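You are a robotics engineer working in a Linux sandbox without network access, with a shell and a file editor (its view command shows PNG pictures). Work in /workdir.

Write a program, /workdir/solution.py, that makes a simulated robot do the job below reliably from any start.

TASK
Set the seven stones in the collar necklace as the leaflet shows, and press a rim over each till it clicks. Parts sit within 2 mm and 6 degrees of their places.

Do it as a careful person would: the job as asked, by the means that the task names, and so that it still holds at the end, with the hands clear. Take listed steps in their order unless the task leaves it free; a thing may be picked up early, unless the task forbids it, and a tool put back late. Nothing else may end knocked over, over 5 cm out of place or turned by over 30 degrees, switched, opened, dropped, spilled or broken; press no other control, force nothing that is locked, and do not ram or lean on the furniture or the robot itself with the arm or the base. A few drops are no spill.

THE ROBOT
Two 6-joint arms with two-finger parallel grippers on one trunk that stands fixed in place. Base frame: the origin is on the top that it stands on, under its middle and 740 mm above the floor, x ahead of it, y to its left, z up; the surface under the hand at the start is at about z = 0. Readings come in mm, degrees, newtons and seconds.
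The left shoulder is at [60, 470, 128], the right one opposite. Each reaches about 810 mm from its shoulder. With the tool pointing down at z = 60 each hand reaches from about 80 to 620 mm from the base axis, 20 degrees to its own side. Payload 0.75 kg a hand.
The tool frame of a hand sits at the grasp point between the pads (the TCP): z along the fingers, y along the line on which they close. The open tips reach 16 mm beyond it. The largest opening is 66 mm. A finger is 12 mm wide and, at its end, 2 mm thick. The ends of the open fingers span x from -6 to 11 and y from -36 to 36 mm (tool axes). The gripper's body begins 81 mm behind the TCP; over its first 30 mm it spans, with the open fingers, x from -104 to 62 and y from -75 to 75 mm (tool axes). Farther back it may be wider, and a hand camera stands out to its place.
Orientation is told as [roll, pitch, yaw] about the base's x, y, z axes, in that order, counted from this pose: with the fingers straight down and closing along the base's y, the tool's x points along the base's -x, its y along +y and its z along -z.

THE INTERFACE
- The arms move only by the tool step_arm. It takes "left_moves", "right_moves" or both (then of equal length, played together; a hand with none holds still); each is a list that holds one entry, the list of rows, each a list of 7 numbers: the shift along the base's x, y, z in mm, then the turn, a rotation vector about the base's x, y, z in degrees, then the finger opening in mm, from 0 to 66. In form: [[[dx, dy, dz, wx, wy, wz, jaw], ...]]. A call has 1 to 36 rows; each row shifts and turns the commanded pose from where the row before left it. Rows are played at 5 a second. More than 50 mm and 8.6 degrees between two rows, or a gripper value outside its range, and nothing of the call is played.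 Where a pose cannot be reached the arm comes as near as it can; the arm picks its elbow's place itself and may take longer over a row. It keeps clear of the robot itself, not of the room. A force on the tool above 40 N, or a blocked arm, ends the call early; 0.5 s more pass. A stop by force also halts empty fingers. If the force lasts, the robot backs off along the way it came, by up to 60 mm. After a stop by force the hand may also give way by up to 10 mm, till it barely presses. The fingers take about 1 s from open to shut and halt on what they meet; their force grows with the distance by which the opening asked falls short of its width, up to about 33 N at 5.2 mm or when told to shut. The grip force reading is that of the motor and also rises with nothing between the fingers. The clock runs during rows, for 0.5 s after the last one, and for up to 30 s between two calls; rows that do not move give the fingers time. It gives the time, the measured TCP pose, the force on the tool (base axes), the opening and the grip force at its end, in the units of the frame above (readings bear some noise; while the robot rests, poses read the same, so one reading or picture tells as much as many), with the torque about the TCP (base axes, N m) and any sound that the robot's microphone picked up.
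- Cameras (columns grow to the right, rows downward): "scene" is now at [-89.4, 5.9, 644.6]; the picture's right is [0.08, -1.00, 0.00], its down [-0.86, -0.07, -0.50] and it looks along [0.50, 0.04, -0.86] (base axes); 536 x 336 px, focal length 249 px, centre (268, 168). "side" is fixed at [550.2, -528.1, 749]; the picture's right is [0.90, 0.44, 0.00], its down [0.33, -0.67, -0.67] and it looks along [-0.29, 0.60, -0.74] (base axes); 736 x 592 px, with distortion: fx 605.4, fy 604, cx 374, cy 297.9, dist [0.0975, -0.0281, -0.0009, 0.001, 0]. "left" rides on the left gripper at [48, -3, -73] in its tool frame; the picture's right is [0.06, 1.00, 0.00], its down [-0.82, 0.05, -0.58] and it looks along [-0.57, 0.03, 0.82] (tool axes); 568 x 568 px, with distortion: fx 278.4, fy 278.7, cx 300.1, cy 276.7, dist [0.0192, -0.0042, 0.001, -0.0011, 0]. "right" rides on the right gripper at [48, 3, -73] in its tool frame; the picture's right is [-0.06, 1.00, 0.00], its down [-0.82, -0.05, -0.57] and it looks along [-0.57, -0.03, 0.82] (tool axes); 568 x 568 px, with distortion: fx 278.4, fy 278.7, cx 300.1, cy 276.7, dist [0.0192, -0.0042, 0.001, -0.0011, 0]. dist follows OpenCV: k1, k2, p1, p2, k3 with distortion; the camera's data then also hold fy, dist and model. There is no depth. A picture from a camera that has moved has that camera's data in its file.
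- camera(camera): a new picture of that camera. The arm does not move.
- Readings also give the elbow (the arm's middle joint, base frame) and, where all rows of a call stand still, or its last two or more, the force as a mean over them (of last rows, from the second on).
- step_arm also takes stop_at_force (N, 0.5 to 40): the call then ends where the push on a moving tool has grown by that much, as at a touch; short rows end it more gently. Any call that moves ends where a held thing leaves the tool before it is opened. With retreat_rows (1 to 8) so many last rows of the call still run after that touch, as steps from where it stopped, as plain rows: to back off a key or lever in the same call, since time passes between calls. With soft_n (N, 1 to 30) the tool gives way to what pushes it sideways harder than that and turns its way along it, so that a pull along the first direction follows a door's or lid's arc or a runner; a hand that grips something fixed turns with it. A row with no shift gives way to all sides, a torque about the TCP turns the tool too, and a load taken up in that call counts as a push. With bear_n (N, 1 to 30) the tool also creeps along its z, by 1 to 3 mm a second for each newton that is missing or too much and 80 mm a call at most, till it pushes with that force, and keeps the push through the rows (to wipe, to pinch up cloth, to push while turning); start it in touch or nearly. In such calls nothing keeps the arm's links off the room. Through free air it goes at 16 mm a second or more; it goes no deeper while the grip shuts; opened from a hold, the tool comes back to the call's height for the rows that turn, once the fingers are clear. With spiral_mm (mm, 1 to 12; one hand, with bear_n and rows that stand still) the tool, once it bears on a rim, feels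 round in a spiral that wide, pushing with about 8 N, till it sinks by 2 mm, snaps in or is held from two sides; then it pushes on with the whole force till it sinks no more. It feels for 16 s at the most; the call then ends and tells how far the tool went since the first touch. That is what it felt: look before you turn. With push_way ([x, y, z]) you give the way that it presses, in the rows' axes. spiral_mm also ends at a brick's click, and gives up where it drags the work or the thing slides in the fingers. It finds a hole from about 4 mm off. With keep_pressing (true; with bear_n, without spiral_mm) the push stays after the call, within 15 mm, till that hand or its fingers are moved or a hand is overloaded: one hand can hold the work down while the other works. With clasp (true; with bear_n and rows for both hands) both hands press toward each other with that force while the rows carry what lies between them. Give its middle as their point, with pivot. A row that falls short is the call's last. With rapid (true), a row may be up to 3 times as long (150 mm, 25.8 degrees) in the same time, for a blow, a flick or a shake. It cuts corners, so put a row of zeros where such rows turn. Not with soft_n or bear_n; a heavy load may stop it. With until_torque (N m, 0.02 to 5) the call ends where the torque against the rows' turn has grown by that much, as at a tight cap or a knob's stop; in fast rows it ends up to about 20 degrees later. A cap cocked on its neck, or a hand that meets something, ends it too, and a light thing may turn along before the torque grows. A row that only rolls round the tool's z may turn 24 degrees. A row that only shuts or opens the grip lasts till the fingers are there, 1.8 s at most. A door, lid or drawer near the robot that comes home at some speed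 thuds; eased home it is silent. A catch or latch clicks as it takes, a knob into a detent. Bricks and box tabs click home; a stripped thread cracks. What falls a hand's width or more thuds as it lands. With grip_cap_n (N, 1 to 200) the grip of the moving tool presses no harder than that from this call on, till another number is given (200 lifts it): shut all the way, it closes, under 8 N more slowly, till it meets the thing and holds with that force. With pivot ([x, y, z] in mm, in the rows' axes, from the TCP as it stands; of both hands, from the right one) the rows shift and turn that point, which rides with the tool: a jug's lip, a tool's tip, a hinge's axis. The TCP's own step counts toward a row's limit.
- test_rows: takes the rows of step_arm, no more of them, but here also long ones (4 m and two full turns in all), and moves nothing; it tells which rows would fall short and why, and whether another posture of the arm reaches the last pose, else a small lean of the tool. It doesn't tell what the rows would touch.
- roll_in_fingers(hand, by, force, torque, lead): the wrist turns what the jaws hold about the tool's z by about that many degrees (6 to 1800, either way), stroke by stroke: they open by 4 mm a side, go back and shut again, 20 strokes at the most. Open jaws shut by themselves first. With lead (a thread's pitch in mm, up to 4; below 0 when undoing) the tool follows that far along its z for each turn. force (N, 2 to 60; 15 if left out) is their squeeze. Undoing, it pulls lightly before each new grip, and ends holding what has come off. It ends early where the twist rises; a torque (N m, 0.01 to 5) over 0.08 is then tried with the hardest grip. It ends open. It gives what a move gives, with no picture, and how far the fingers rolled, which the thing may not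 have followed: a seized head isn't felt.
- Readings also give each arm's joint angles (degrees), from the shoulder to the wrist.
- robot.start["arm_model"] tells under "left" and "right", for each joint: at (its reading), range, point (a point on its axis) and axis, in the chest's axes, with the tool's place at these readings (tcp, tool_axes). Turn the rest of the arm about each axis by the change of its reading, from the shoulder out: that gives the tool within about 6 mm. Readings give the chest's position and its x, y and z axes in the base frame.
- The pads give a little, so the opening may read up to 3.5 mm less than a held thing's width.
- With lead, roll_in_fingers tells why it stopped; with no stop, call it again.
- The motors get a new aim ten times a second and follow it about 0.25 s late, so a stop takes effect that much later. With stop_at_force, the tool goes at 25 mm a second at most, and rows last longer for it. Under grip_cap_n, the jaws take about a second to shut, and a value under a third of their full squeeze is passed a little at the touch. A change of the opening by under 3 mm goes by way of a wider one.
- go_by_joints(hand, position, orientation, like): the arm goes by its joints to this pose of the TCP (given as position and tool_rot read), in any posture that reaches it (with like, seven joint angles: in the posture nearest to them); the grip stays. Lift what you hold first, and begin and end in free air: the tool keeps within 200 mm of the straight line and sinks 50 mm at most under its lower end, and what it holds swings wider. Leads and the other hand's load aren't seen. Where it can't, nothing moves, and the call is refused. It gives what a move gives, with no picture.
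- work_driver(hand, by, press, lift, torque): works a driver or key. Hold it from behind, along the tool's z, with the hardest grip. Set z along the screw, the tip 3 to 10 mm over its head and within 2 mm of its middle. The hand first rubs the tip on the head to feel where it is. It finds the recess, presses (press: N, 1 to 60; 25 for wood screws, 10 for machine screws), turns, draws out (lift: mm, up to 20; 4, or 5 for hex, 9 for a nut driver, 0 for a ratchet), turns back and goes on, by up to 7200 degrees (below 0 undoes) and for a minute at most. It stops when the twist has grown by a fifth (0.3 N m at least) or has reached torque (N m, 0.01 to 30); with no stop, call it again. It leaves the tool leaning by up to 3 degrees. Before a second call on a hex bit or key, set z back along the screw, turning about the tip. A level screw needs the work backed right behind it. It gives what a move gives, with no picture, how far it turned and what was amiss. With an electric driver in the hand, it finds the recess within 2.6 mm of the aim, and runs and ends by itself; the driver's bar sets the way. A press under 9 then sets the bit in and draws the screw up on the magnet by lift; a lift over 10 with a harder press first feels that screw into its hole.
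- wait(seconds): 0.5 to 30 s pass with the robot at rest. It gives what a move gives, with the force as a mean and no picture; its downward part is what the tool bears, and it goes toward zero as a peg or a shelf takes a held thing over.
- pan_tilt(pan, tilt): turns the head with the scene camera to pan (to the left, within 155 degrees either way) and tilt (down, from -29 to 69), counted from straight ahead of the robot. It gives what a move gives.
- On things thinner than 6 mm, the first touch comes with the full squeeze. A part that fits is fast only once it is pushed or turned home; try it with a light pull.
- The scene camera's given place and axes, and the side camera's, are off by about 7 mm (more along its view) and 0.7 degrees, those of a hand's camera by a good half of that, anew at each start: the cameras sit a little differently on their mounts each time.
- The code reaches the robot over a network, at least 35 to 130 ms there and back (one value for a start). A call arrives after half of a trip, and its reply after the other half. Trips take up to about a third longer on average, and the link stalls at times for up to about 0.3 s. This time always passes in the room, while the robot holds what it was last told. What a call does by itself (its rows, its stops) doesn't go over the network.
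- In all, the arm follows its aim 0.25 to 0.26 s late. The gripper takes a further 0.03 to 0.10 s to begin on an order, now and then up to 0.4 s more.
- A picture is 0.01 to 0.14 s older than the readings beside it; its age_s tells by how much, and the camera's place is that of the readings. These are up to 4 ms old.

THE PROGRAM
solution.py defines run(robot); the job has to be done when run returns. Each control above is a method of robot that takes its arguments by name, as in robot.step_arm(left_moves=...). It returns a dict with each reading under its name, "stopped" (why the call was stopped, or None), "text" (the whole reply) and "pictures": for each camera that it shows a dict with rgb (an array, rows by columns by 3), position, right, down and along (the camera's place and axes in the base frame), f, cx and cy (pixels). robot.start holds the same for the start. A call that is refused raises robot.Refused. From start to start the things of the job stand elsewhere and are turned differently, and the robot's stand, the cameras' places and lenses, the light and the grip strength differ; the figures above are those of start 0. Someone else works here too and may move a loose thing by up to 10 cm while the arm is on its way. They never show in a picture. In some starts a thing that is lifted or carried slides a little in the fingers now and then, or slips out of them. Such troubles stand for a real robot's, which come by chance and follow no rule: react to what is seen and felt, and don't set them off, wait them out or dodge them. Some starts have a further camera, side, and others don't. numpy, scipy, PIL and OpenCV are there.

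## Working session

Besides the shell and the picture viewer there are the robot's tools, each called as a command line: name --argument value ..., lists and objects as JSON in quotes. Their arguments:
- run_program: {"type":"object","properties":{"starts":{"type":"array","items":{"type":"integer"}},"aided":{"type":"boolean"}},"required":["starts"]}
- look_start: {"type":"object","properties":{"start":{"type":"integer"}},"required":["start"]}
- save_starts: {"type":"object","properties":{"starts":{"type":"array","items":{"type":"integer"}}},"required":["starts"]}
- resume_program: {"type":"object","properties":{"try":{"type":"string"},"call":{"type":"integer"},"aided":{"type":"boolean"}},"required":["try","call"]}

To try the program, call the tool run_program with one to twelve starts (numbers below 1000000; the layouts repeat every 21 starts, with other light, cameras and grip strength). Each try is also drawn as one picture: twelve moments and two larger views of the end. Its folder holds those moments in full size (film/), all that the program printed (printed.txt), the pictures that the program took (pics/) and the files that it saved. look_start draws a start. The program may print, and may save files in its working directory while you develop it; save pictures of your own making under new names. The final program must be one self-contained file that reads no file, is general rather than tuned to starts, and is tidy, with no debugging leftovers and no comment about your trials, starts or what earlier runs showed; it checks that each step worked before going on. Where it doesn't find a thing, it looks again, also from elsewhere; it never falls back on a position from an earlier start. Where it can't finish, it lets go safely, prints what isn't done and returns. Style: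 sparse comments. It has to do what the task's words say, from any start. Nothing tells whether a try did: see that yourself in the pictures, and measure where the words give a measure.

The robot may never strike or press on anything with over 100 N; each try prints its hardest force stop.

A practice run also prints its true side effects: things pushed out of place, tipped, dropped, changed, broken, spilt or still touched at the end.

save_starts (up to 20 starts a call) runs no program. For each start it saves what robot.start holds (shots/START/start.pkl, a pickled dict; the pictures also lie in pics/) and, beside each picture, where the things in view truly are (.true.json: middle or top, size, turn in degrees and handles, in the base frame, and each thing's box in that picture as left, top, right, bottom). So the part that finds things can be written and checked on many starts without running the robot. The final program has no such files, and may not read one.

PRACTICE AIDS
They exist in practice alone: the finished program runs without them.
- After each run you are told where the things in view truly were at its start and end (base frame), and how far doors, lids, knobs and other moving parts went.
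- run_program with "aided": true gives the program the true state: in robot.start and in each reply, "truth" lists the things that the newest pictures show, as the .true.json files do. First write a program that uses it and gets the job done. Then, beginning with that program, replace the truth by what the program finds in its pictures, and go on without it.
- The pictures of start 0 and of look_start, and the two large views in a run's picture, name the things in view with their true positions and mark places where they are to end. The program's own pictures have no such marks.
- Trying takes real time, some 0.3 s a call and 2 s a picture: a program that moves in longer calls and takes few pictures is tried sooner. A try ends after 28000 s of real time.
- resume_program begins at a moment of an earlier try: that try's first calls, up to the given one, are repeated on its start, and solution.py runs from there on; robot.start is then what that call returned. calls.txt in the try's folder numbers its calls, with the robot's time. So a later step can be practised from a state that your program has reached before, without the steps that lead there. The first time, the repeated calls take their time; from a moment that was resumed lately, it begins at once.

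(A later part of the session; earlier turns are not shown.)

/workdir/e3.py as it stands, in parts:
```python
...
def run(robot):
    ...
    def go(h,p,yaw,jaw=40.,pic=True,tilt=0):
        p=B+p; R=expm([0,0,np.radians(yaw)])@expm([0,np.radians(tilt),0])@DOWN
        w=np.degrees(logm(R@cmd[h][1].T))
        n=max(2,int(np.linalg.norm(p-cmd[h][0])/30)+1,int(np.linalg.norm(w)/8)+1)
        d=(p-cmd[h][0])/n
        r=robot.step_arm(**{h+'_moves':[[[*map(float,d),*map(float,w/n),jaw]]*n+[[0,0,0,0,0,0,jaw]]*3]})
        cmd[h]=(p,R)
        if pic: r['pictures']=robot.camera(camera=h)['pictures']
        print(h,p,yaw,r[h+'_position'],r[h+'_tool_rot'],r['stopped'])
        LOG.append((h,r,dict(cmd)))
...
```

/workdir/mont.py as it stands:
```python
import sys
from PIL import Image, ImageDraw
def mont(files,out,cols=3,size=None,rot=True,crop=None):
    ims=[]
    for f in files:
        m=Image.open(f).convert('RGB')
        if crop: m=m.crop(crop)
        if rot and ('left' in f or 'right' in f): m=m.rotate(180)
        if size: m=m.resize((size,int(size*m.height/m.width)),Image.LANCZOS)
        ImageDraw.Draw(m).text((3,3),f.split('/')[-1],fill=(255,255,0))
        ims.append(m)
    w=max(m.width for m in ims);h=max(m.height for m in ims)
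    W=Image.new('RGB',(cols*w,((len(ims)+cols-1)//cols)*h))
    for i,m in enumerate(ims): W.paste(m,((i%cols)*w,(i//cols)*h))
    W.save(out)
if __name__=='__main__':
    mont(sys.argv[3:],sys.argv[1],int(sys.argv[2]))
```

run_program --starts '[0,6,15]' --aided true

```text
start 0: the program ran to its end; ended at 65 s after 55 calls; force stops 0; side effects: none; picture: runs/005_start0/film.png
truly, at the start (base frame, mm): turquoise cabochon middle [186.0, 225.0, 14.0], turned -118.0 degrees; carnelian cabochon middle [340.0, 248.0, 22.0], turned 127.0 degrees; carnelian cabochon middle [340.0, 124.0, 22.0], turned 164.0 degrees; moonstone cabochon middle [250.0, 209.0, 22.0], turned -159.0 degrees; moonstone cabochon middle [250.0, 117.0, 22.0], turned -122.0 degrees; lapis cabochon middle [250.0, 163.0, 22.0], turned -85.0 degrees; lapis cabochon middle [250.0, 255.0, 22.0], turned -48.0 degrees; large bezel rim middle [340.0, -226.0, 20.0], turned 90.0 degrees; medium bezel rim middle [340.0, -164.0, 20.0], turned 90.0 degrees; medium bezel rim middle [340.0, -288.0, 20.0], turned 90.0 degrees; small bezel rim middle [250.0, -295.0, 20.0], turned 90.0 degrees; small bezel rim middle [250.0, -249.0, 20.0], turned 90.0 degrees; small bezel rim middle [250.0, -203.0, 20.0], turned 90.0 degrees; small bezel rim middle [250.0, -157.0, 20.0], turned 90.0 degrees; collar setting block middle [285.0, -20.0, 24.0], turned -90.0 degrees; green work board middle [325.0, -20.0, 8.0], turned -90.0 degrees
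truly, at the end (base frame, mm): turquoise cabochon middle [186.0, 225.0, 14.0], turned -118.0 degrees; carnelian cabochon middle [340.0, 248.0, 22.0], turned 127.0 degrees; carnelian cabochon middle [340.0, 124.0, 22.0], turned 164.0 degrees; moonstone cabochon middle [250.0, 209.0, 22.0], turned -159.0 degrees; moonstone cabochon middle [250.0, 117.0, 22.0], turned -122.0 degrees; lapis cabochon middle [250.0, 163.0, 22.0], turned -85.0 degrees; lapis cabochon middle [250.0, 255.0, 22.0], turned -48.0 degrees; large bezel rim middle [340.0, -226.0, 20.0], turned 90.0 degrees; medium bezel rim middle [340.0, -164.0, 20.0], turned 90.0 degrees; medium bezel rim middle [340.0, -288.0, 20.0], turned 90.0 degrees; small bezel rim middle [250.0, -295.0, 20.0], turned 90.0 degrees; small bezel rim middle [250.0, -249.0, 20.0], turned 90.0 degrees; small bezel rim middle [250.0, -203.0, 20.0], turned 90.0 degrees; small bezel rim middle [250.0, -157.0, 20.0], turned 90.0 degrees; purple cloth middle [327.0, -473.0, 0.0], its own corners [[199.0, -343.0, 1.0], [195.0, -592.0, 1.0], [447.0, -599.0, 1.0], [451.0, -350.0, 2.0]], 100% lying open; collar setting block middle [285.0, -19.0, 24.0], turned -90.0 degrees
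right [ 285. -320.  220.] 0 [285.0, -321.0, 224.2] [0.2, 0.6, -0.2] None
left [285. 180. 200.] 0 [285.4, 180.9, 205.1] [-0.4, -0.4, -0.1] None
left [305. 170. 110.] 0 [305.0, 169.9, 114.9] [-0.4, -0.4, 0.1] None
left [285.  40. 200.] 0 [283.0, 43.5, 198.6] [0.1, -0.2, 0.0] None
left [275. -20. 140.] 0 [272.8, -15.3, 138.8] [0.3, -0.1, -0.1] None
left [265. -20. 100.] 0 [264.8, -17.7, 97.5] [0.0, -0.2, 0.0] None
left [223. -20.  80.] 0 [222.8, -15.7, 61.2] [1.9, 0.3, 0.0] None
left [223. -20.  80.] -45 [221.0, -16.0, 61.4] [0.5, 1.8, -44.9] None
left [223. -20.  75.] -90 [222.0, -16.2, 63.5] [-1.4, 1.4, -89.8] None
left [235.  20.  75.] -90 [231.4, 23.3, 60.5] [-1.7, 2.0, -90.3] None
left [285.  20. 130.] -90 [281.2, 22.7, 124.7] [-1.3, 0.4, -89.9] None
left [265. -80.  80.] -45 [265.5, -80.4, 80.9] [-0.6, -0.4, -45.2] None
left [265.  40.  80.] 30 [262.5, 41.7, 65.7] [1.6, -0.9, 29.4] None
left [195. -20.  75.] 0 [193.6, -15.2, 73.2] [0.4, -25.3, -0.2] None
left [285. 280. 220.] 0 [284.1, 280.3, 216.6] [0.7, 0.8, -0.1] None
right [ 285. -220.  200.] 0 [280.7, -225.9, 204.5] [0.5, 0.2, -0.2] None
right [ 305. -210.  110.] 0 [303.7, -210.7, 118.9] [1.1, -0.4, -0.3] None
right [285. -80. 200.] 0 [283.7, -84.5, 202.3] [0.5, -0.1, -0.2] None
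right [275. -20. 140.] 0 [274.3, -27.0, 141.6] [0.0, 0.1, -0.3] None
right [265. -20. 100.] 0 [265.3, -22.7, 106.1] [0.9, -0.3, -0.2] None
right [223. -20.  80.] 0 [222.3, -26.2, 69.3] [-1.2, 0.4, -0.3] None
right [223. -20.  80.] 45 [221.1, -26.0, 71.5] [0.2, 1.8, 44.7] None
right [223. -20.  75.] 90 [220.4, -25.2, 73.0] [1.7, 0.9, 90.0] None
right [235. -60.  75.] 90 [231.7, -63.2, 65.6] [2.1, 1.7, 90.0] None
right [285. -60. 130.] 90 [282.7, -64.4, 128.5] [2.0, 0.8, 90.1] None
right [265.  40.  80.] 45 [264.6, 36.0, 82.8] [0.9, 0.1, 44.9] None
right [265. -80.  80.] -30 [262.6, -82.0, 72.8] [-1.3, -0.6, -29.5] None
right [195. -20.  75.] 0 [194.6, -26.1, 77.9] [0.2, -25.1, -0.2] None
right [ 285. -320.  220.] 0 [285.7, -320.1, 218.1] [-0.1, 1.1, 0.1] None

start 6: the program ran to its end; ended at 70 s after 55 calls; force stops 0; side effects: none; picture: runs/005_start6/film.png
truly, at the start (base frame, mm): turquoise cabochon middle [398.0, 365.0, 6.0], turned -17.0 degrees; carnelian cabochon middle [390.0, 298.0, 22.0], turned 127.0 degrees; carnelian cabochon middle [390.0, 174.0, 22.0], turned 164.0 degrees; moonstone cabochon middle [300.0, 259.0, 22.0], turned -159.0 degrees; moonstone cabochon middle [300.0, 167.0, 22.0], turned -122.0 degrees; lapis cabochon middle [300.0, 213.0, 22.0], turned -85.0 degrees; lapis cabochon middle [300.0, 305.0, 22.0], turned -48.0 degrees; large bezel rim middle [390.0, -176.0, 20.0], turned 90.0 degrees; medium bezel rim middle [390.0, -114.0, 20.0], turned 90.0 degrees; medium bezel rim middle [390.0, -238.0, 20.0], turned 90.0 degrees; small bezel rim middle [300.0, -245.0, 20.0], turned 90.0 degrees; small bezel rim middle [300.0, -199.0, 20.0], turned 90.0 degrees; small bezel rim middle [300.0, -153.0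, 20.0], turned 90.0 degrees; small bezel rim middle [300.0, -107.0, 20.0], turned 90.0 degrees; collar setting block middle [335.0, 30.0, 24.0], turned -90.0 degrees; green work board middle [375.0, 30.0, 8.0], turned -90.0 degrees
truly, at the end (base frame, mm): turquoise cabochon middle [398.0, 365.0, 6.0], turned -17.0 degrees; carnelian cabochon middle [390.0, 298.0, 22.0], turned 127.0 degrees; carnelian cabochon middle [390.0, 174.0, 22.0], turned 164.0 degrees; moonstone cabochon middle [300.0, 259.0, 22.0], turned -159.0 degrees; moonstone cabochon middle [300.0, 167.0, 22.0], turned -122.0 degrees; lapis cabochon middle [300.0, 213.0, 22.0], turned -85.0 degrees; lapis cabochon middle [300.0, 305.0, 22.0], turned -48.0 degrees; large bezel rim middle [390.0, -176.0, 20.0], turned 90.0 degrees; medium bezel rim middle [390.0, -114.0, 20.0], turned 90.0 degrees; medium bezel rim middle [390.0, -238.0, 20.0], turned 90.0 degrees; small bezel rim middle [300.0, -245.0, 20.0], turned 90.0 degrees; small bezel rim middle [300.0, -199.0, 20.0], turned 90.0 degrees; small bezel rim middle [300.0, -153.0, 20.0], turned 90.0 degrees; small bezel rim middle [300.0, -107.0, 20.0], turned 90.0 degrees; purple cloth middle [377.0, -423.0, 0.0], its own corners [[249.0, -293.0, 1.0], [245.0, -542.0, 1.0], [497.0, -549.0, 1.0], [501.0, -300.0, 2.0]], 100% lying open; collar setting block middle [335.0, 30.0, 24.0], turned -90.0 degrees
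right [ 335. -270.  220.] 0 [335.9, -269.2, 221.0] [0.2, 0.6, -0.1] None
left [335. 230. 200.] 0 [332.1, 230.8, 203.8] [-0.5, -0.6, -0.1] None
left [355. 220. 110.] 0 [353.2, 221.1, 114.0] [-0.5, -0.6, -0.1] None
left [335.  90. 200.] 0 [334.4, 93.0, 197.8] [-0.2, -0.1, -0.1] None
left [325.  30. 140.] 0 [322.5, 34.6, 138.0] [0.3, 0.1, -0.2] None
left [315.  30. 100.] 0 [315.4, 32.5, 101.0] [-0.2, -0.2, -0.2] None
left [273.  30.  80.] 0 [271.6, 33.9, 61.7] [1.7, 0.7, -0.2] None
left [273.  30.  80.] -45 [270.4, 33.9, 62.0] [0.2, 1.9, -45.0] None
left [273.  30.  75.] -90 [269.5, 34.4, 62.6] [-1.7, 1.4, -89.9] None
left [285.  70.  75.] -90 [281.5, 72.4, 59.1] [-1.9, 1.8, -90.0] None
left [335.  70. 130.] -90 [330.6, 71.8, 128.5] [-1.1, 0.2, -89.9] None
left [315. -30.  80.] -45 [313.8, -25.8, 76.9] [-0.4, 0.4, -45.2] None
left [315.  90.  80.] 30 [311.8, 91.8, 64.9] [2.0, -0.3, 29.7] None
left [245.  30.  75.] 0 [244.8, 32.3, 69.5] [0.8, -25.0, -0.5] None
left [335. 330. 220.] 0 [334.6, 330.8, 211.1] [0.6, 1.5, 0.2] None
right [ 335. -170.  200.] 0 [332.6, -174.3, 205.1] [0.5, 0.2, 0.1] None
right [ 355. -160.  110.] 0 [354.5, -161.0, 120.3] [1.2, -0.5, -0.1] None
right [335. -30. 200.] 0 [335.1, -32.9, 203.0] [0.5, -0.1, 0.1] None
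right [325.  30. 140.] 0 [324.6, 26.9, 142.7] [0.4, -0.2, 0.2] None
right [315.  30. 100.] 0 [315.0, 26.5, 82.0] [-1.4, 0.8, 0.1] None
right [273.  30.  80.] 0 [271.7, 25.5, 63.5] [-1.5, 0.5, 0.1] None
right [273.  30.  80.] 45 [270.7, 25.0, 64.6] [0.0, 1.8, 44.8] None
right [273.  30.  75.] 90 [271.1, 25.6, 69.4] [1.9, 1.1, 89.6] None
right [285. -10.  75.] 90 [282.1, -13.1, 61.8] [2.2, 1.7, 90.1] None
right [335. -10. 130.] 90 [332.4, -11.9, 132.0] [1.4, 0.0, 89.9] None
right [315.  90.  80.] 45 [324.0, 46.4, 105.8] [1.3, -0.3, 63.4] None
right [315. -30.  80.] -30 [321.5, -72.6, 90.2] [-1.4, 0.2, -11.4] None
right [245.  30.  75.] 0 [252.3, -13.8, 92.5] [-8.7, -23.4, 20.3] None
right [ 335. -270.  220.] 0 [342.4, -311.8, 237.7] [0.6, 1.3, 18.1] None

start 15: the program ran to its end; ended at 66 s after 55 calls; force stops 0; side effects: none; picture: runs/005_start15/film.png
truly, at the start (base frame, mm): turquoise cabochon middle [427.0, 282.0, 14.0], turned 171.0 degrees; carnelian cabochon middle [340.0, 348.0, 22.0], turned 127.0 degrees; carnelian cabochon middle [340.0, 224.0, 22.0], turned 164.0 degrees; moonstone cabochon middle [250.0, 309.0, 22.0], turned -159.0 degrees; moonstone cabochon middle [250.0, 217.0, 22.0], turned -122.0 degrees; lapis cabochon middle [250.0, 263.0, 22.0], turned -85.0 degrees; lapis cabochon middle [250.0, 355.0, 22.0], turned -48.0 degrees; large bezel rim middle [340.0, -126.0, 20.0], turned 90.0 degrees; medium bezel rim middle [340.0, -64.0, 20.0], turned 90.0 degrees; medium bezel rim middle [340.0, -188.0, 20.0], turned 90.0 degrees; small bezel rim middle [250.0, -195.0, 20.0], turned 90.0 degrees; small bezel rim middle [250.0, -149.0, 20.0], turned 90.0 degrees; small bezel rim middle [250.0, -103.0, 20.0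], turned 90.0 degrees; small bezel rim middle [250.0, -57.0, 20.0], turned 90.0 degrees; collar setting block middle [285.0, 80.0, 24.0], turned -90.0 degrees; green work board middle [325.0, 80.0, 8.0], turned -90.0 degrees
truly, at the end (base frame, mm): turquoise cabochon middle [427.0, 282.0, 14.0], turned 171.0 degrees; carnelian cabochon middle [340.0, 348.0, 22.0], turned 127.0 degrees; carnelian cabochon middle [340.0, 224.0, 22.0], turned 164.0 degrees; moonstone cabochon middle [250.0, 309.0, 22.0], turned -159.0 degrees; moonstone cabochon middle [250.0, 217.0, 22.0], turned -122.0 degrees; lapis cabochon middle [250.0, 263.0, 22.0], turned -85.0 degrees; lapis cabochon middle [250.0, 355.0, 22.0], turned -48.0 degrees; large bezel rim middle [340.0, -126.0, 20.0], turned 90.0 degrees; medium bezel rim middle [340.0, -64.0, 20.0], turned 90.0 degrees; medium bezel rim middle [340.0, -188.0, 20.0], turned 90.0 degrees; small bezel rim middle [250.0, -195.0, 20.0], turned 90.0 degrees; small bezel rim middle [250.0, -149.0, 20.0], turned 90.0 degrees; small bezel rim middle [250.0, -103.0, 20.0], turned 90.0 degrees; small bezel rim middle [250.0, -57.0, 20.0], turned 90.0 degrees; purple cloth middle [327.0, -374.0, 0.0], its own corners [[199.0, -243.0, 1.0], [194.0, -492.0, 1.0], [447.0, -499.0, 1.0], [451.0, -250.0, 2.0]], 100% lying open; collar setting block middle [285.0, 80.0, 24.0], turned -90.0 degrees
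right [ 285. -220.  220.] 0 [286.8, -220.7, 221.8] [-0.2, 0.7, 0.1] None
left [285. 280. 200.] 0 [284.4, 281.6, 205.8] [-0.3, -0.5, 0.2] None
left [305. 270. 110.] 0 [302.2, 270.0, 115.0] [-0.2, -0.4, 0.2] None
left [285. 140. 200.] 0 [282.1, 140.8, 199.2] [0.2, -0.2, 0.0] None
left [275.  80. 140.] 0 [270.4, 85.2, 138.4] [0.7, 0.0, 0.0] None
left [265.  80. 100.] 0 [262.9, 81.3, 101.8] [0.0, -0.4, 0.1] None
left [223.  80.  80.] 0 [221.3, 82.7, 68.6] [1.7, 0.2, 0.1] None
left [223.  80.  80.] -45 [220.6, 82.4, 68.1] [0.3, 1.5, -44.9] None
left [223.  80.  75.] -90 [221.0, 82.4, 67.0] [-1.0, 0.9, -89.6] None
left [235. 120.  75.] -90 [232.7, 121.9, 64.9] [-1.4, 1.3, -89.9] None
left [285. 120. 130.] -90 [282.0, 121.6, 123.5] [-1.3, 0.6, -89.9] None
left [265.  20.  80.] -45 [263.1, 24.8, 78.0] [-0.2, 0.2, -45.0] None
left [265. 140.  80.] 30 [262.9, 140.9, 70.4] [1.8, -0.5, 29.8] None
left [195.  80.  75.] 0 [197.3, 81.7, 77.7] [0.0, -25.4, 0.1] None
left [285. 380. 220.] 0 [284.3, 379.5, 216.2] [0.3, 0.6, -0.1] None
right [ 285. -120.  200.] 0 [285.2, -124.0, 206.8] [0.7, -0.1, 0.2] None
right [ 305. -110.  110.] 0 [305.9, -110.9, 123.3] [1.1, -0.4, 0.1] None
right [285.  20. 200.] 0 [284.7, 16.7, 205.4] [0.5, -0.2, 0.3] None
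right [275.  80. 140.] 0 [278.1, 35.9, 185.0] [0.6, -0.2, 0.3] None
right [265.  80. 100.] 0 [269.7, 35.7, 123.1] [-1.6, 0.7, 0.2] None
right [223.  80.  80.] 0 [228.0, 36.0, 103.4] [-1.5, 0.4, 0.3] None
right [223.  80.  80.] 45 [226.5, 35.3, 104.8] [-0.2, 1.8, 45.0] None
right [223.  80.  75.] 90 [227.0, 36.9, 114.8] [1.8, 0.7, 89.7] None
right [235.  40.  75.] 90 [238.5, -2.5, 100.5] [2.4, 2.1, 90.1] None
right [285.  40. 130.] 90 [288.7, -1.3, 172.9] [1.8, 0.2, 90.0] None
right [265. 140.  80.] 45 [281.4, 47.0, 148.9] [1.5, 0.3, 68.7] None
right [265.  20.  80.] -30 [278.2, -73.3, 136.1] [-1.0, 0.6, -6.2] None
right [195.  80.  75.] 0 [210.6, -16.0, 149.1] [-9.6, -23.1, 25.6] None
right [ 285. -220.  220.] 0 [301.9, -312.3, 283.1] [0.8, 1.2, 23.5] None
```

```bash
cd /workdir; cd runs/005_start0/pics; ls *.png | tr '\n' ' '; python3 /workdir/mont.py /workdir/pics/a.png 3 $(ls *_left.png | tail -n +5 | head -9);  python3 /workdir/mont.py /workdir/pics/b.png 3 $(ls *_right.png | tail -n +5 | head -9)
```

```text
000_left.png 000_right.png 000_scene.png 000_side.png 003_left.png 006_left.png 008_left.png 010_left.png 013_left.png 015_left.png 017_left.png 020_left.png 022_left.png 024_left.png 027_left.png 029_left.png 032_left.png 036_right.png 038_right.png 040_right.png 043_right.png 045_right.png 047_right.png 050_right.png 052_right.png 054_right.png 057_right.png 059_right.png 062_right.png 064_right.png 
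```

View /workdir/pics/a.png

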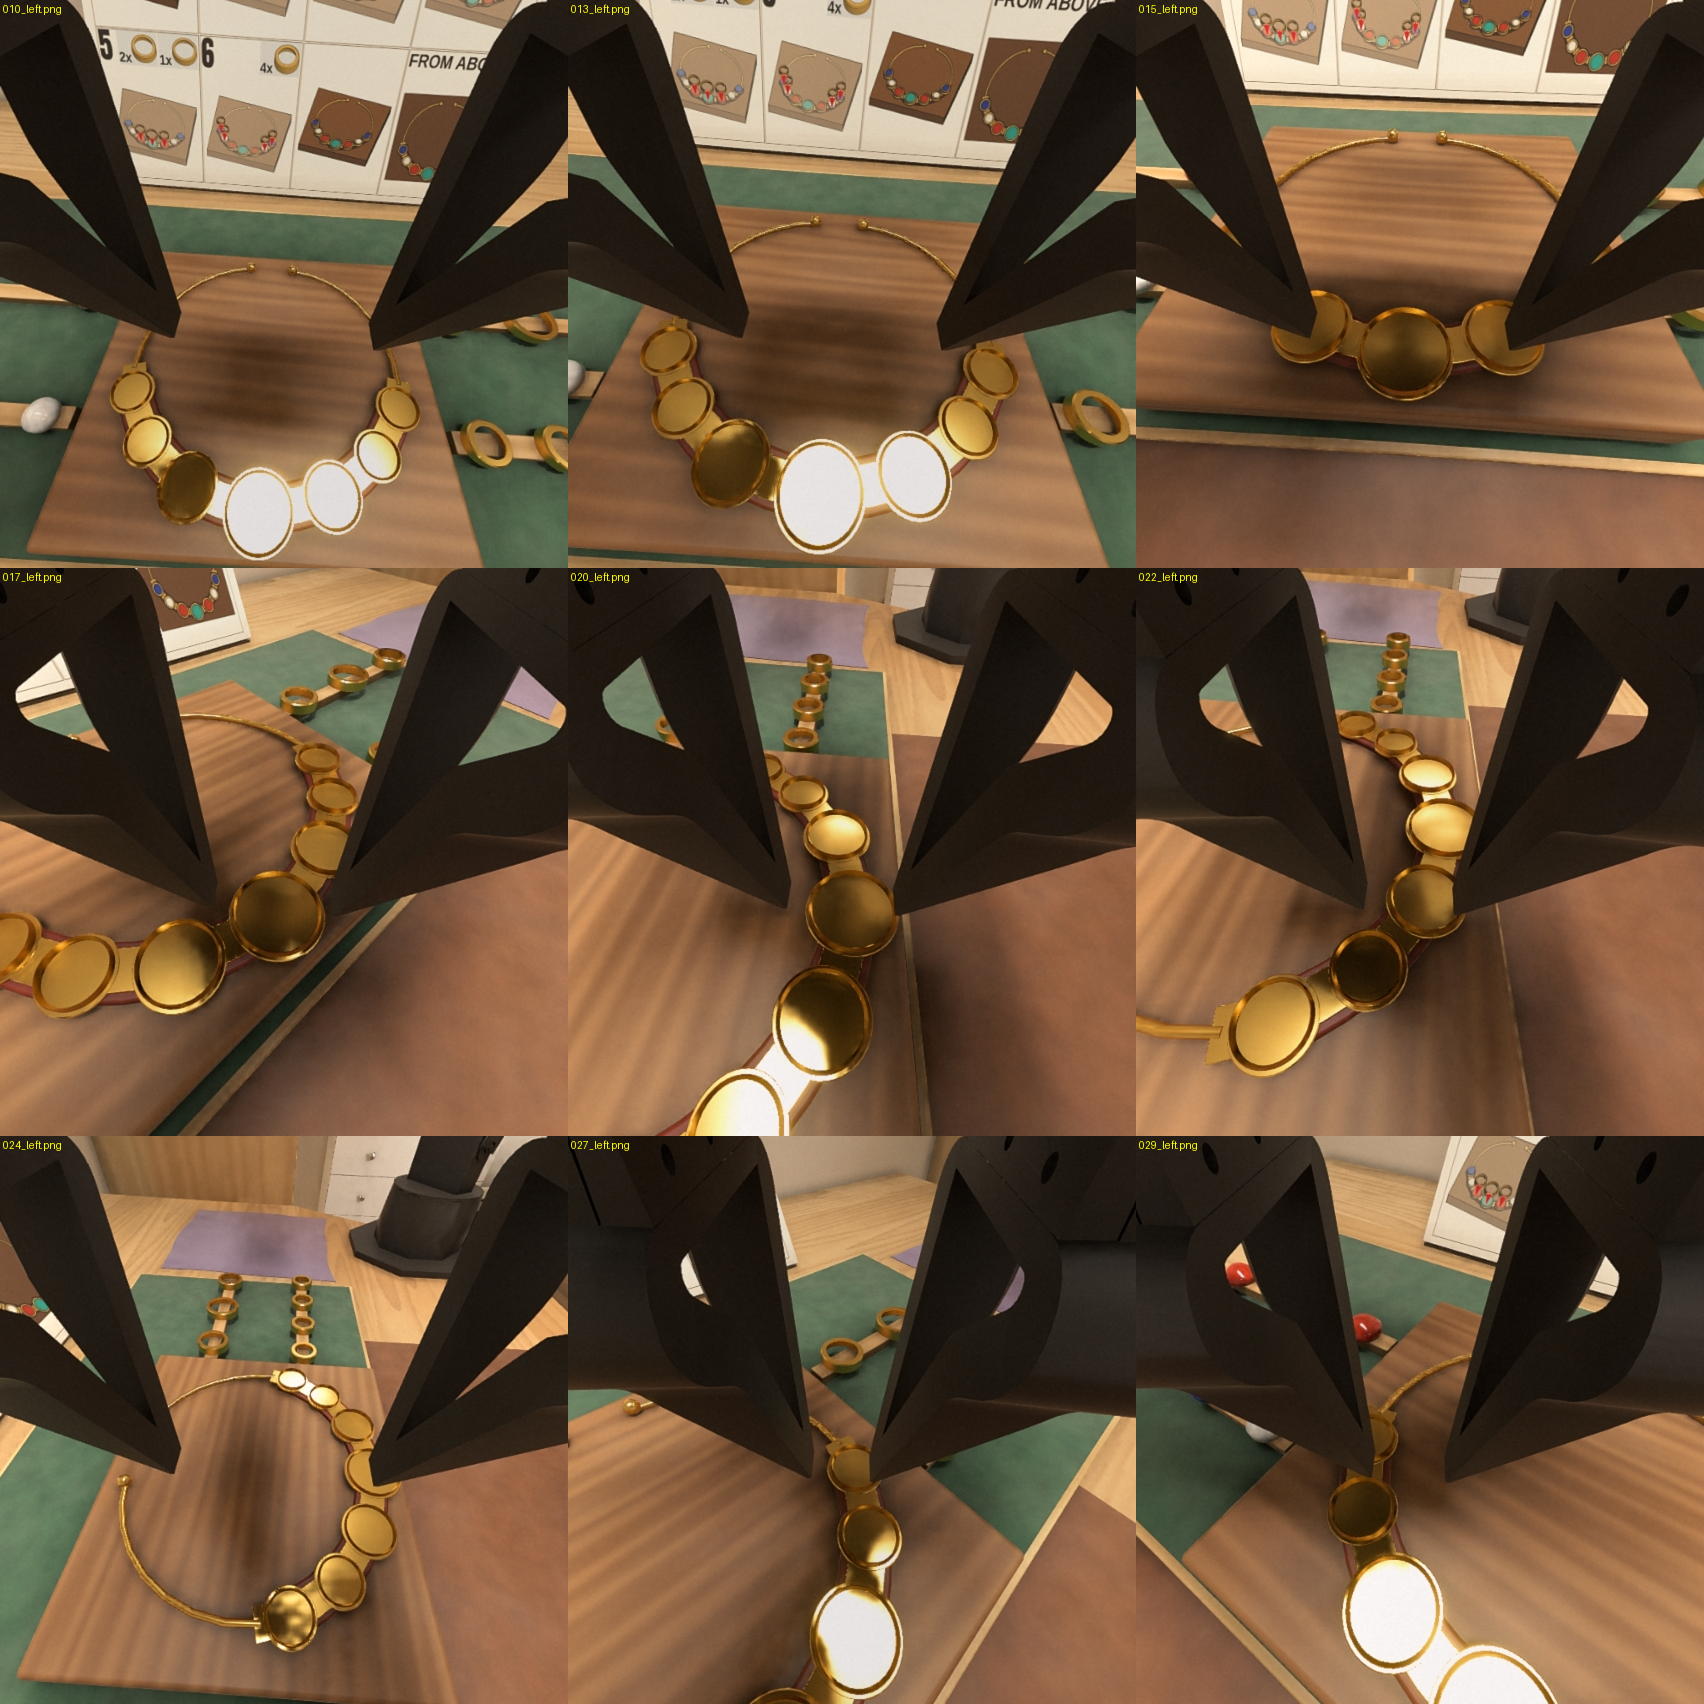

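View /workdir/pics/b.png

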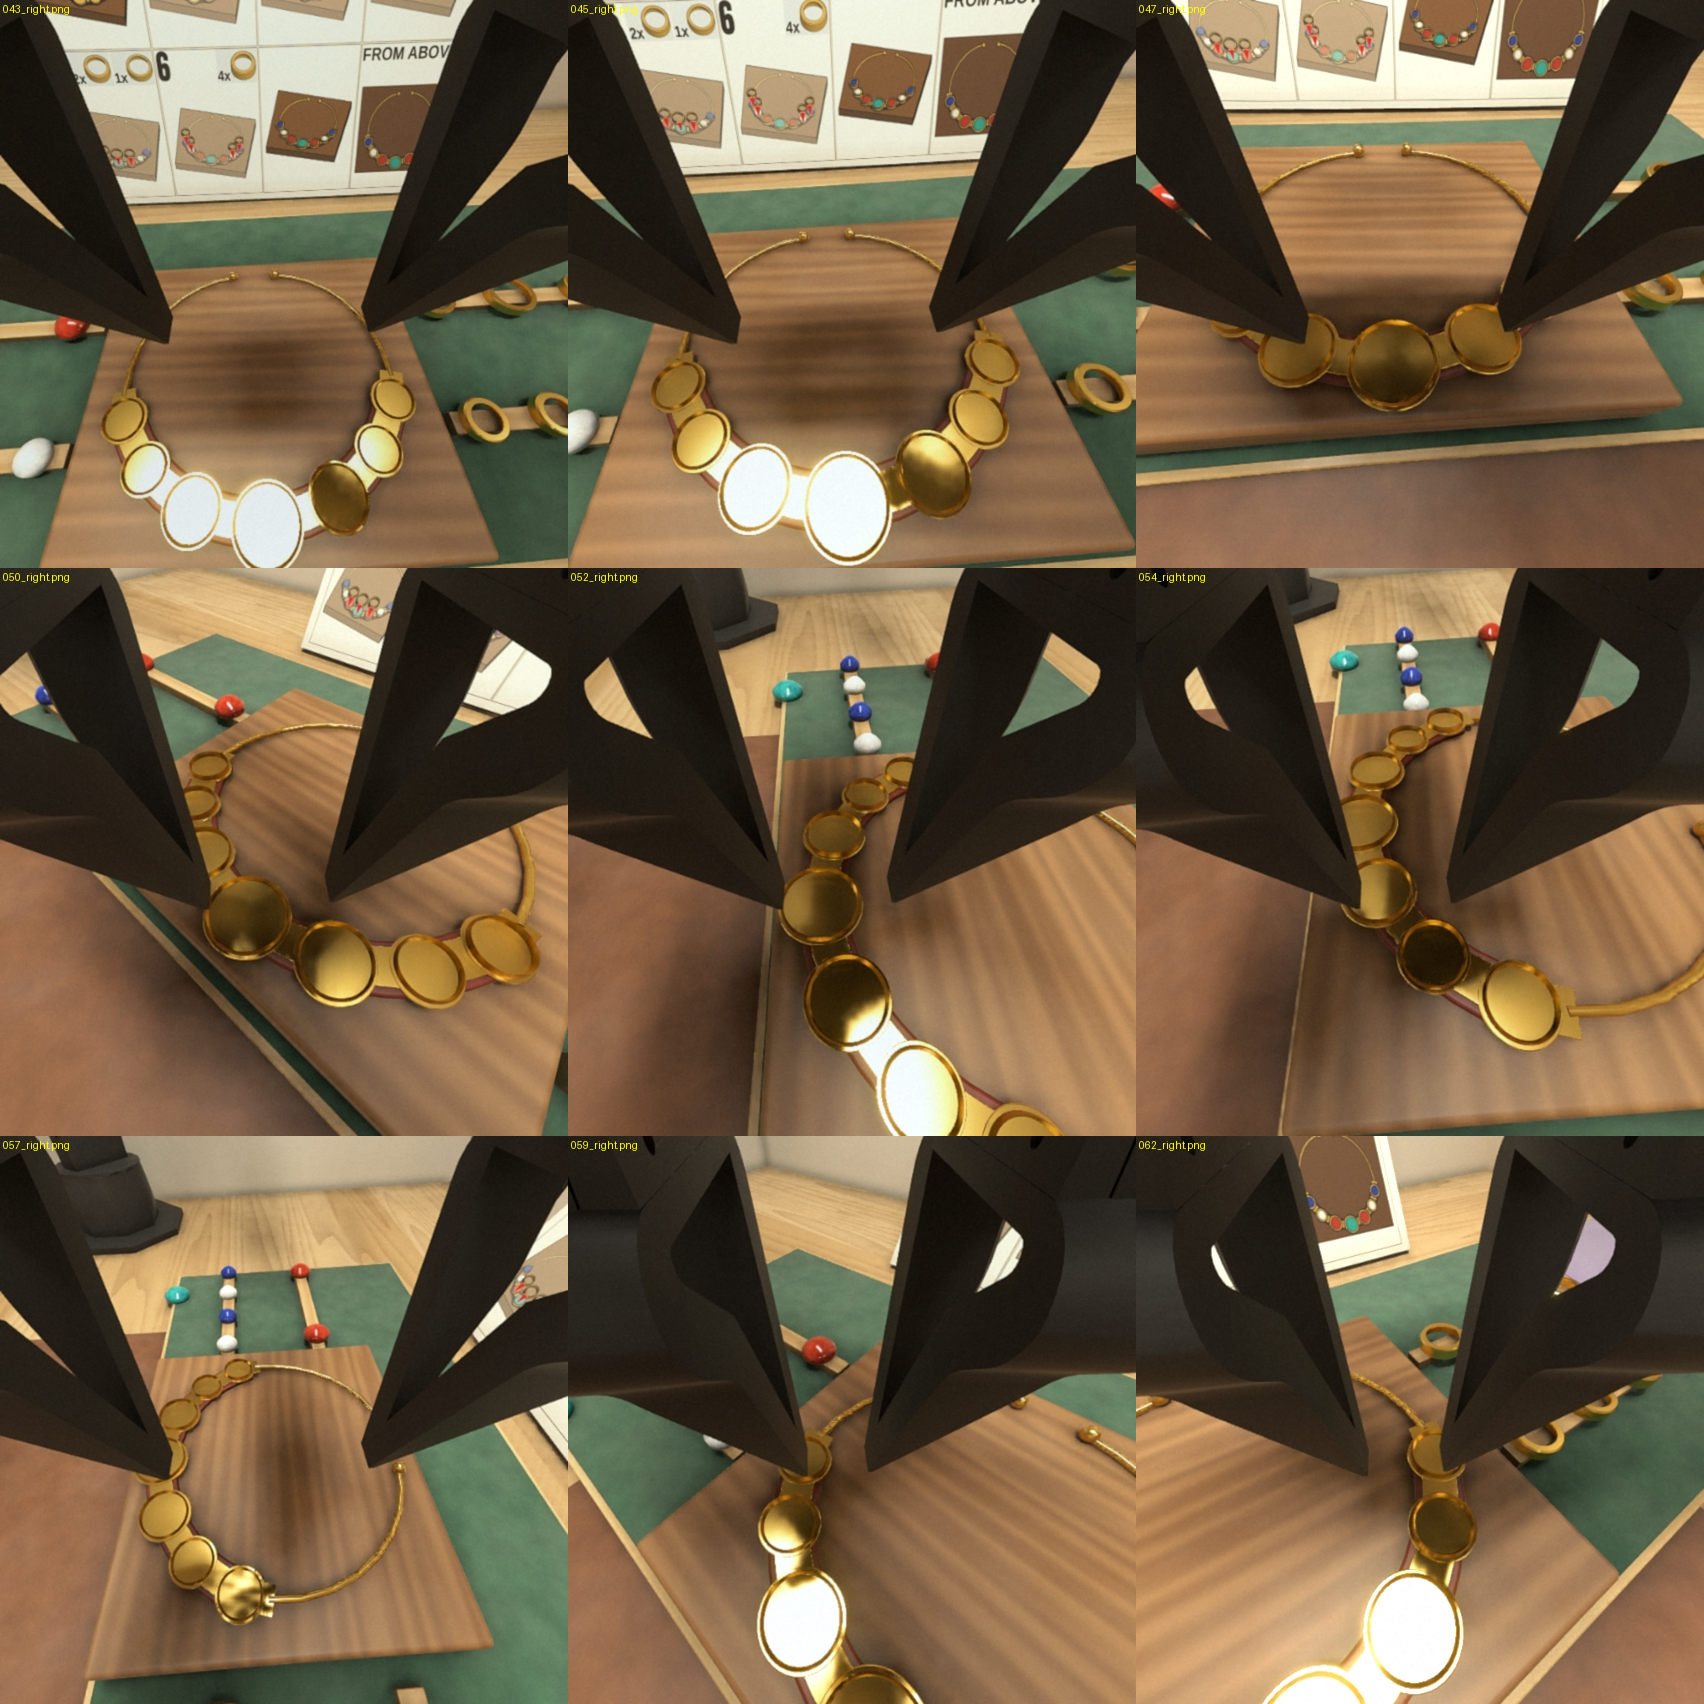

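```bash
cd /workdir; cat > dev.py <<'E'
import numpy as np,cv2,pickle
from kin import *
np.set_printoptions(precision=2,suppress=True,linewidth=200)
class Cam:
    def __init__(s,p):
        s.rgb=p['rgb']; s.f=np.array([p['f'],p.get('fy',p['f'])]); s.c=np.array([p['cx'],p['cy']])
        s.dist=np.array(p.get('dist',np.zeros(5)),float)
        s.R=Rot.from_matrix(np.array([p['right'],p['down'],p['along']]).T).as_matrix(); s.p=np.array(p['position'],float)
    def pix(s,X):
        z=np.maximum(X[...,2:],1e-3); u=X[...,:2]/z
        x,y=u[...,0],u[...,1]; r=x*x+y*y; k1,k2,p1,p2,k3=s.dist
        rr=np.minimum(r,3); g=1+rr*(k1+rr*(k2+rr*k3))
        return np.stack([x*g+2*p1*x*y+p2*(r+2*x*x),y*g+p1*(r+2*y*y)+2*p2*x*y],-1)*s.f+s.c
    def proj(s,X): return s.pix((np.asarray(X,float)-s.p)@s.R)
    def ray(s,uv):
        uv=np.asarray(uv,float); t=(uv-s.c)/s.f; u=t.copy()
        for i in range(8):
            u=u+t-(s.pix(np.concatenate([u,np.ones_like(u[...,:1])],-1))-s.c)/s.f
        return np.concatenate([u,np.ones_like(u[...,:1])],-1)@s.R.T
    def onz(s,uv,z):
        d=s.ray(uv); return s.p+d*((z-s.p[2])/d[...,2:])
def rect(cam,x0,x1,y0,y1,z,res):
    xs=np.arange(x1,x0,-res); ys=np.arange(y1,y0,-res)
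    X=np.stack([*np.meshgrid(xs,ys,indexing='ij'),np.full((len(xs),len(ys)),z)],-1)
    uv=cam.proj(X).astype(np.float32)
    return cv2.remap(cam.rgb,uv[...,0],uv[...,1],cv2.INTER_CUBIC)
def save(n,im): cv2.imwrite('/workdir/pics/'+n,np.ascontiguousarray(im[...,::-1]))
def shots(run):
    L=pickle.load(open(f'/workdir/runs/{run}/log.pkl','rb'))
    return [(h,r) for h,r,c in L[1:] if r.get('pictures')],L[0][1]
E
cat > a3.py <<'E'
from dev import *
S,st=shots('005_start0')
print(type(st['truth']), st['truth'] if len(str(st['truth']))<500 else str(st['truth'])[:500])
ims=[]
for i in (3,4,16,17):
    h,r=S[i]; c=Cam(r['pictures'][h])
    im=rect(c,170,400,-150,110,38,.3)
    for x in range(180,400,20): cv2.line(im,(0,int((400-x)/.3)),(12,int((400-x)/.3)),(0,255,255)); cv2.putText(im,str(x-285),(14,int((400-x)/.3)),0,.4,(0,255,255))
    for y in range(-140,110,20): cv2.line(im,(int((110-y)/.3),0),(int((110-y)/.3),12),(0,255,255)); cv2.putText(im,str(y+20),(int((110-y)/.3),24),0,.4,(0,255,255))
    ims.append(im)
save('a.png',np.vstack([np.hstack(ims[:2]),np.hstack(ims[2:])]))
E
python3 a3.py
```

```text
<class 'list'> [{'name': 'turquoise cabochon', 'centre': [186.0, 225.0, 14.0], 'size': [30.0, 30.0, 12.0], 'yaw': -118.0, 'tilt': 0, 'foot_top_z': [8.0, 20.0]}, {'name': 'carnelian cabochon', 'centre': [340.0, 248.0, 22.0], 'size': [25.0, 25.0, 12.0], 'yaw': 127.0, 'tilt': 0, 'foot_top_z': [16.0, 28.0]}, {'name': 'carnelian cabochon', 'centre': [340.0, 124.0, 22.0], 'size': [25.0, 25.0, 12.0], 'yaw': 164.0, 'tilt': 0, 'foot_top_z': [16.0, 28.0]}, {'name': 'moonstone cabochon', 'centre': [250.0, 209.0, 22.0], '
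```

View /workdir/pics/a.png

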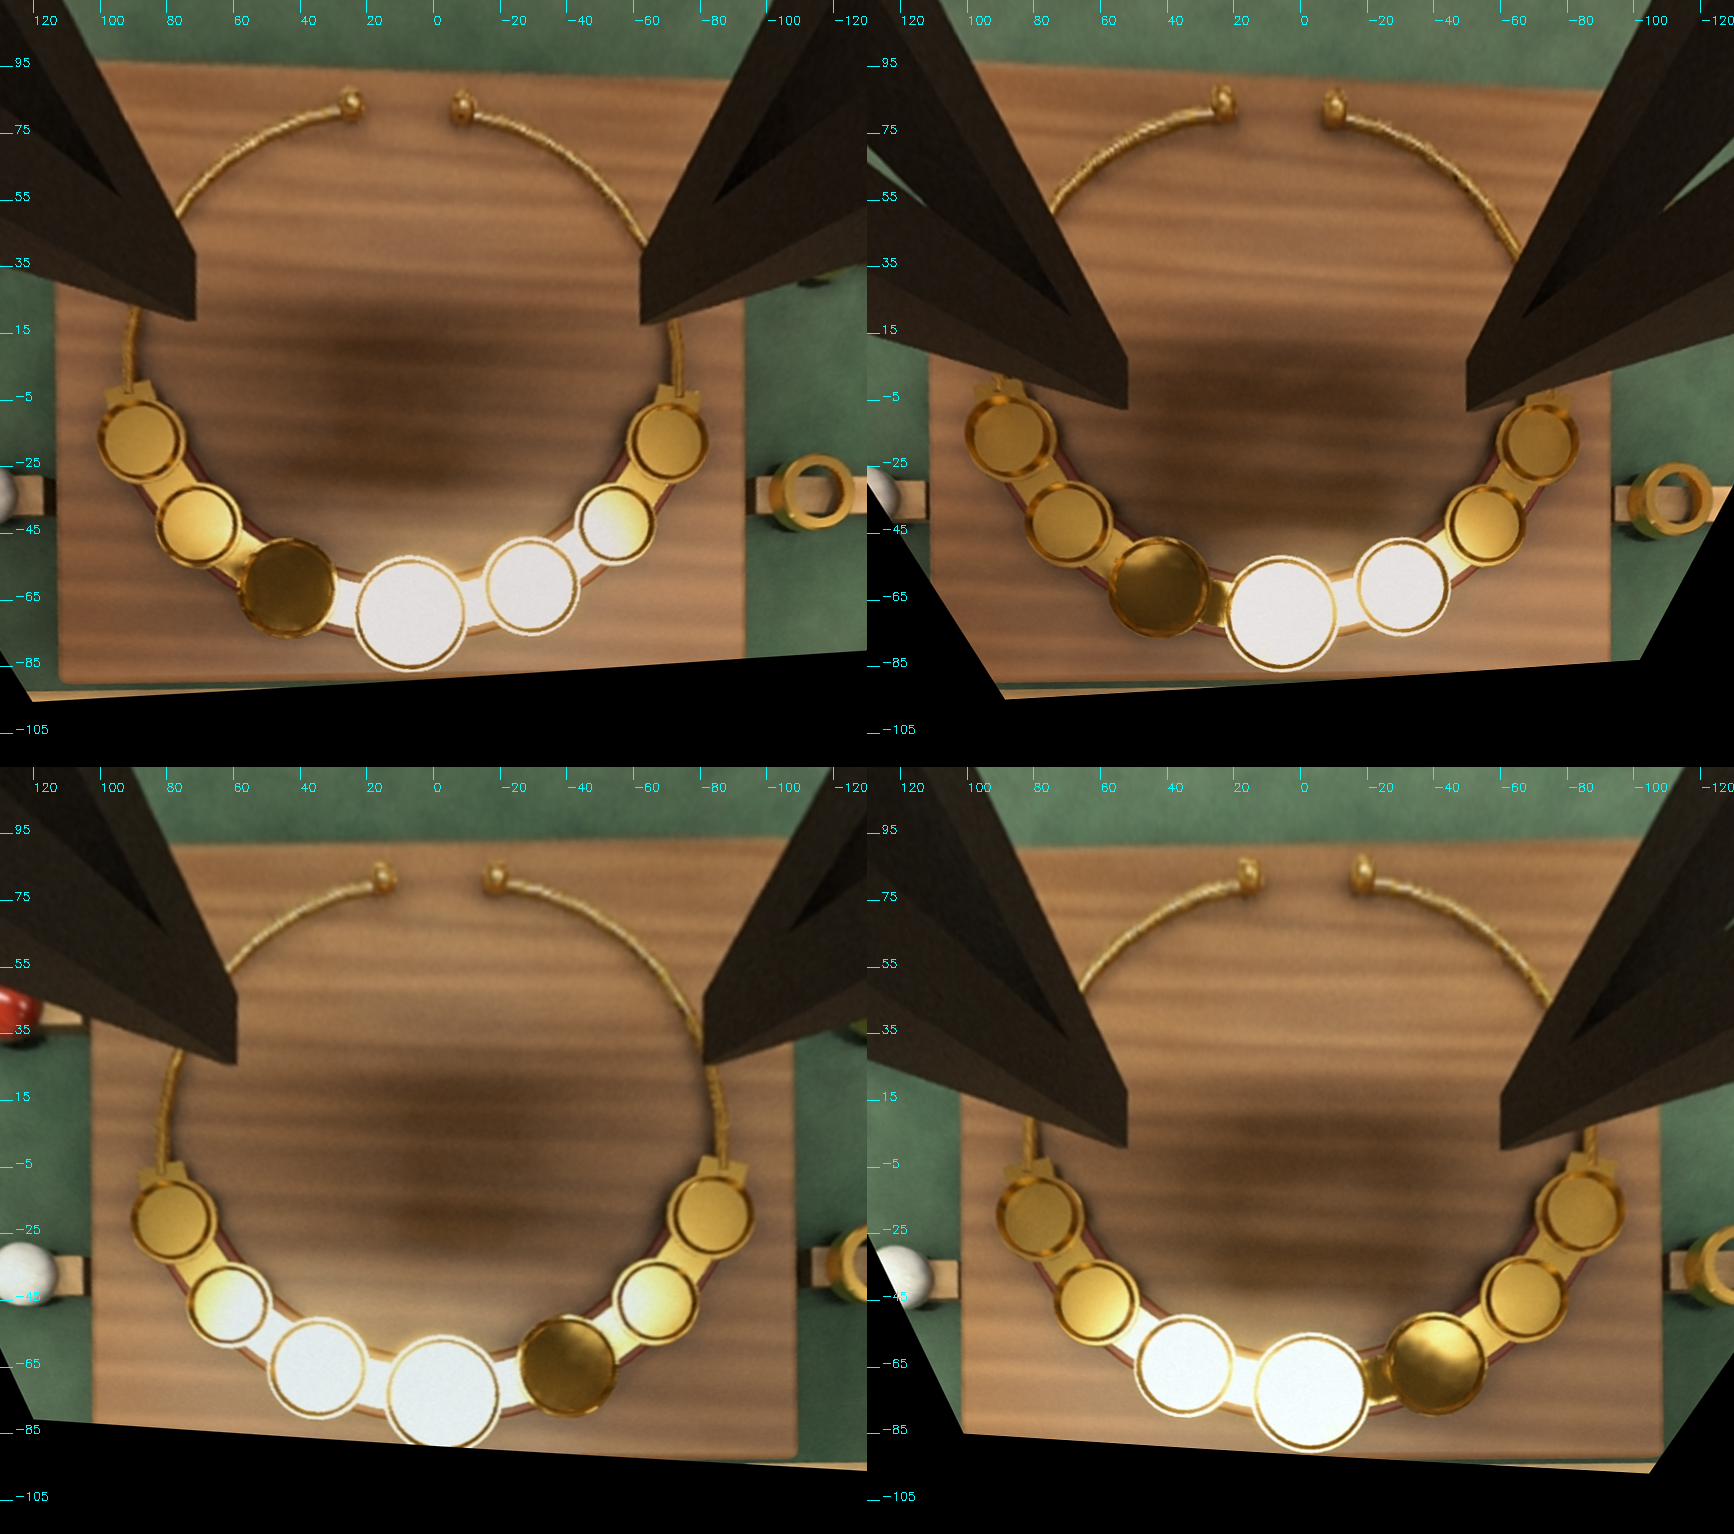

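```bash
cd /workdir; cat > a3.py <<'E'
from dev import *
S,st=shots('005_start0')
ims=[]
for i,(y0,y1) in ((0,(40,330)),(1,(40,330)),(13,(-370,-80)),(14,(-370,-80))):
    h,r=S[i]; c=Cam(r['pictures'][h]); res=.4
    im=rect(c,160,490,y0,y1,12,res)
    for x in range(165,490,20): cv2.line(im,(0,int((490-x)/res)),(12,int((490-x)/res)),(0,255,255)); cv2.putText(im,str(x-285),(14,int((490-x)/res)),0,.4,(0,255,255))
    for y in range(y0//20*20,y1,20): cv2.line(im,(int((y1-y)/res),0),(int((y1-y)/res),12),(0,255,255)); cv2.putText(im,str(y+20),(int((y1-y)/res),24),0,.4,(0,255,255))
    ims.append(im)
save('a.png',np.vstack([np.hstack(ims[0::2]),np.hstack(ims[1::2])]))
from PIL import Image
d='runs/005_start0/pics/'
def c(f,box,s): 
    m=Image.open(d+f).convert('RGB').rotate(180).crop(box); return m.resize((m.width*s,m.height*s),Image.BICUBIC)
W=Image.new('RGB',(1600,1500))
W.paste(c('052_right.png',(190,70,390,220),8),(0,0))
W.paste(c('050_right.png',(200,115,260,165),6),(0,1200))
W.paste(c('017_left.png',(270,70,420,160),4),(400,1140))
W.paste(c('062_right.png',(200,110,260,170),6),(1100,1140))
W.save('pics/b.png')
E
python3 a3.py
```

```text
(no output)
```

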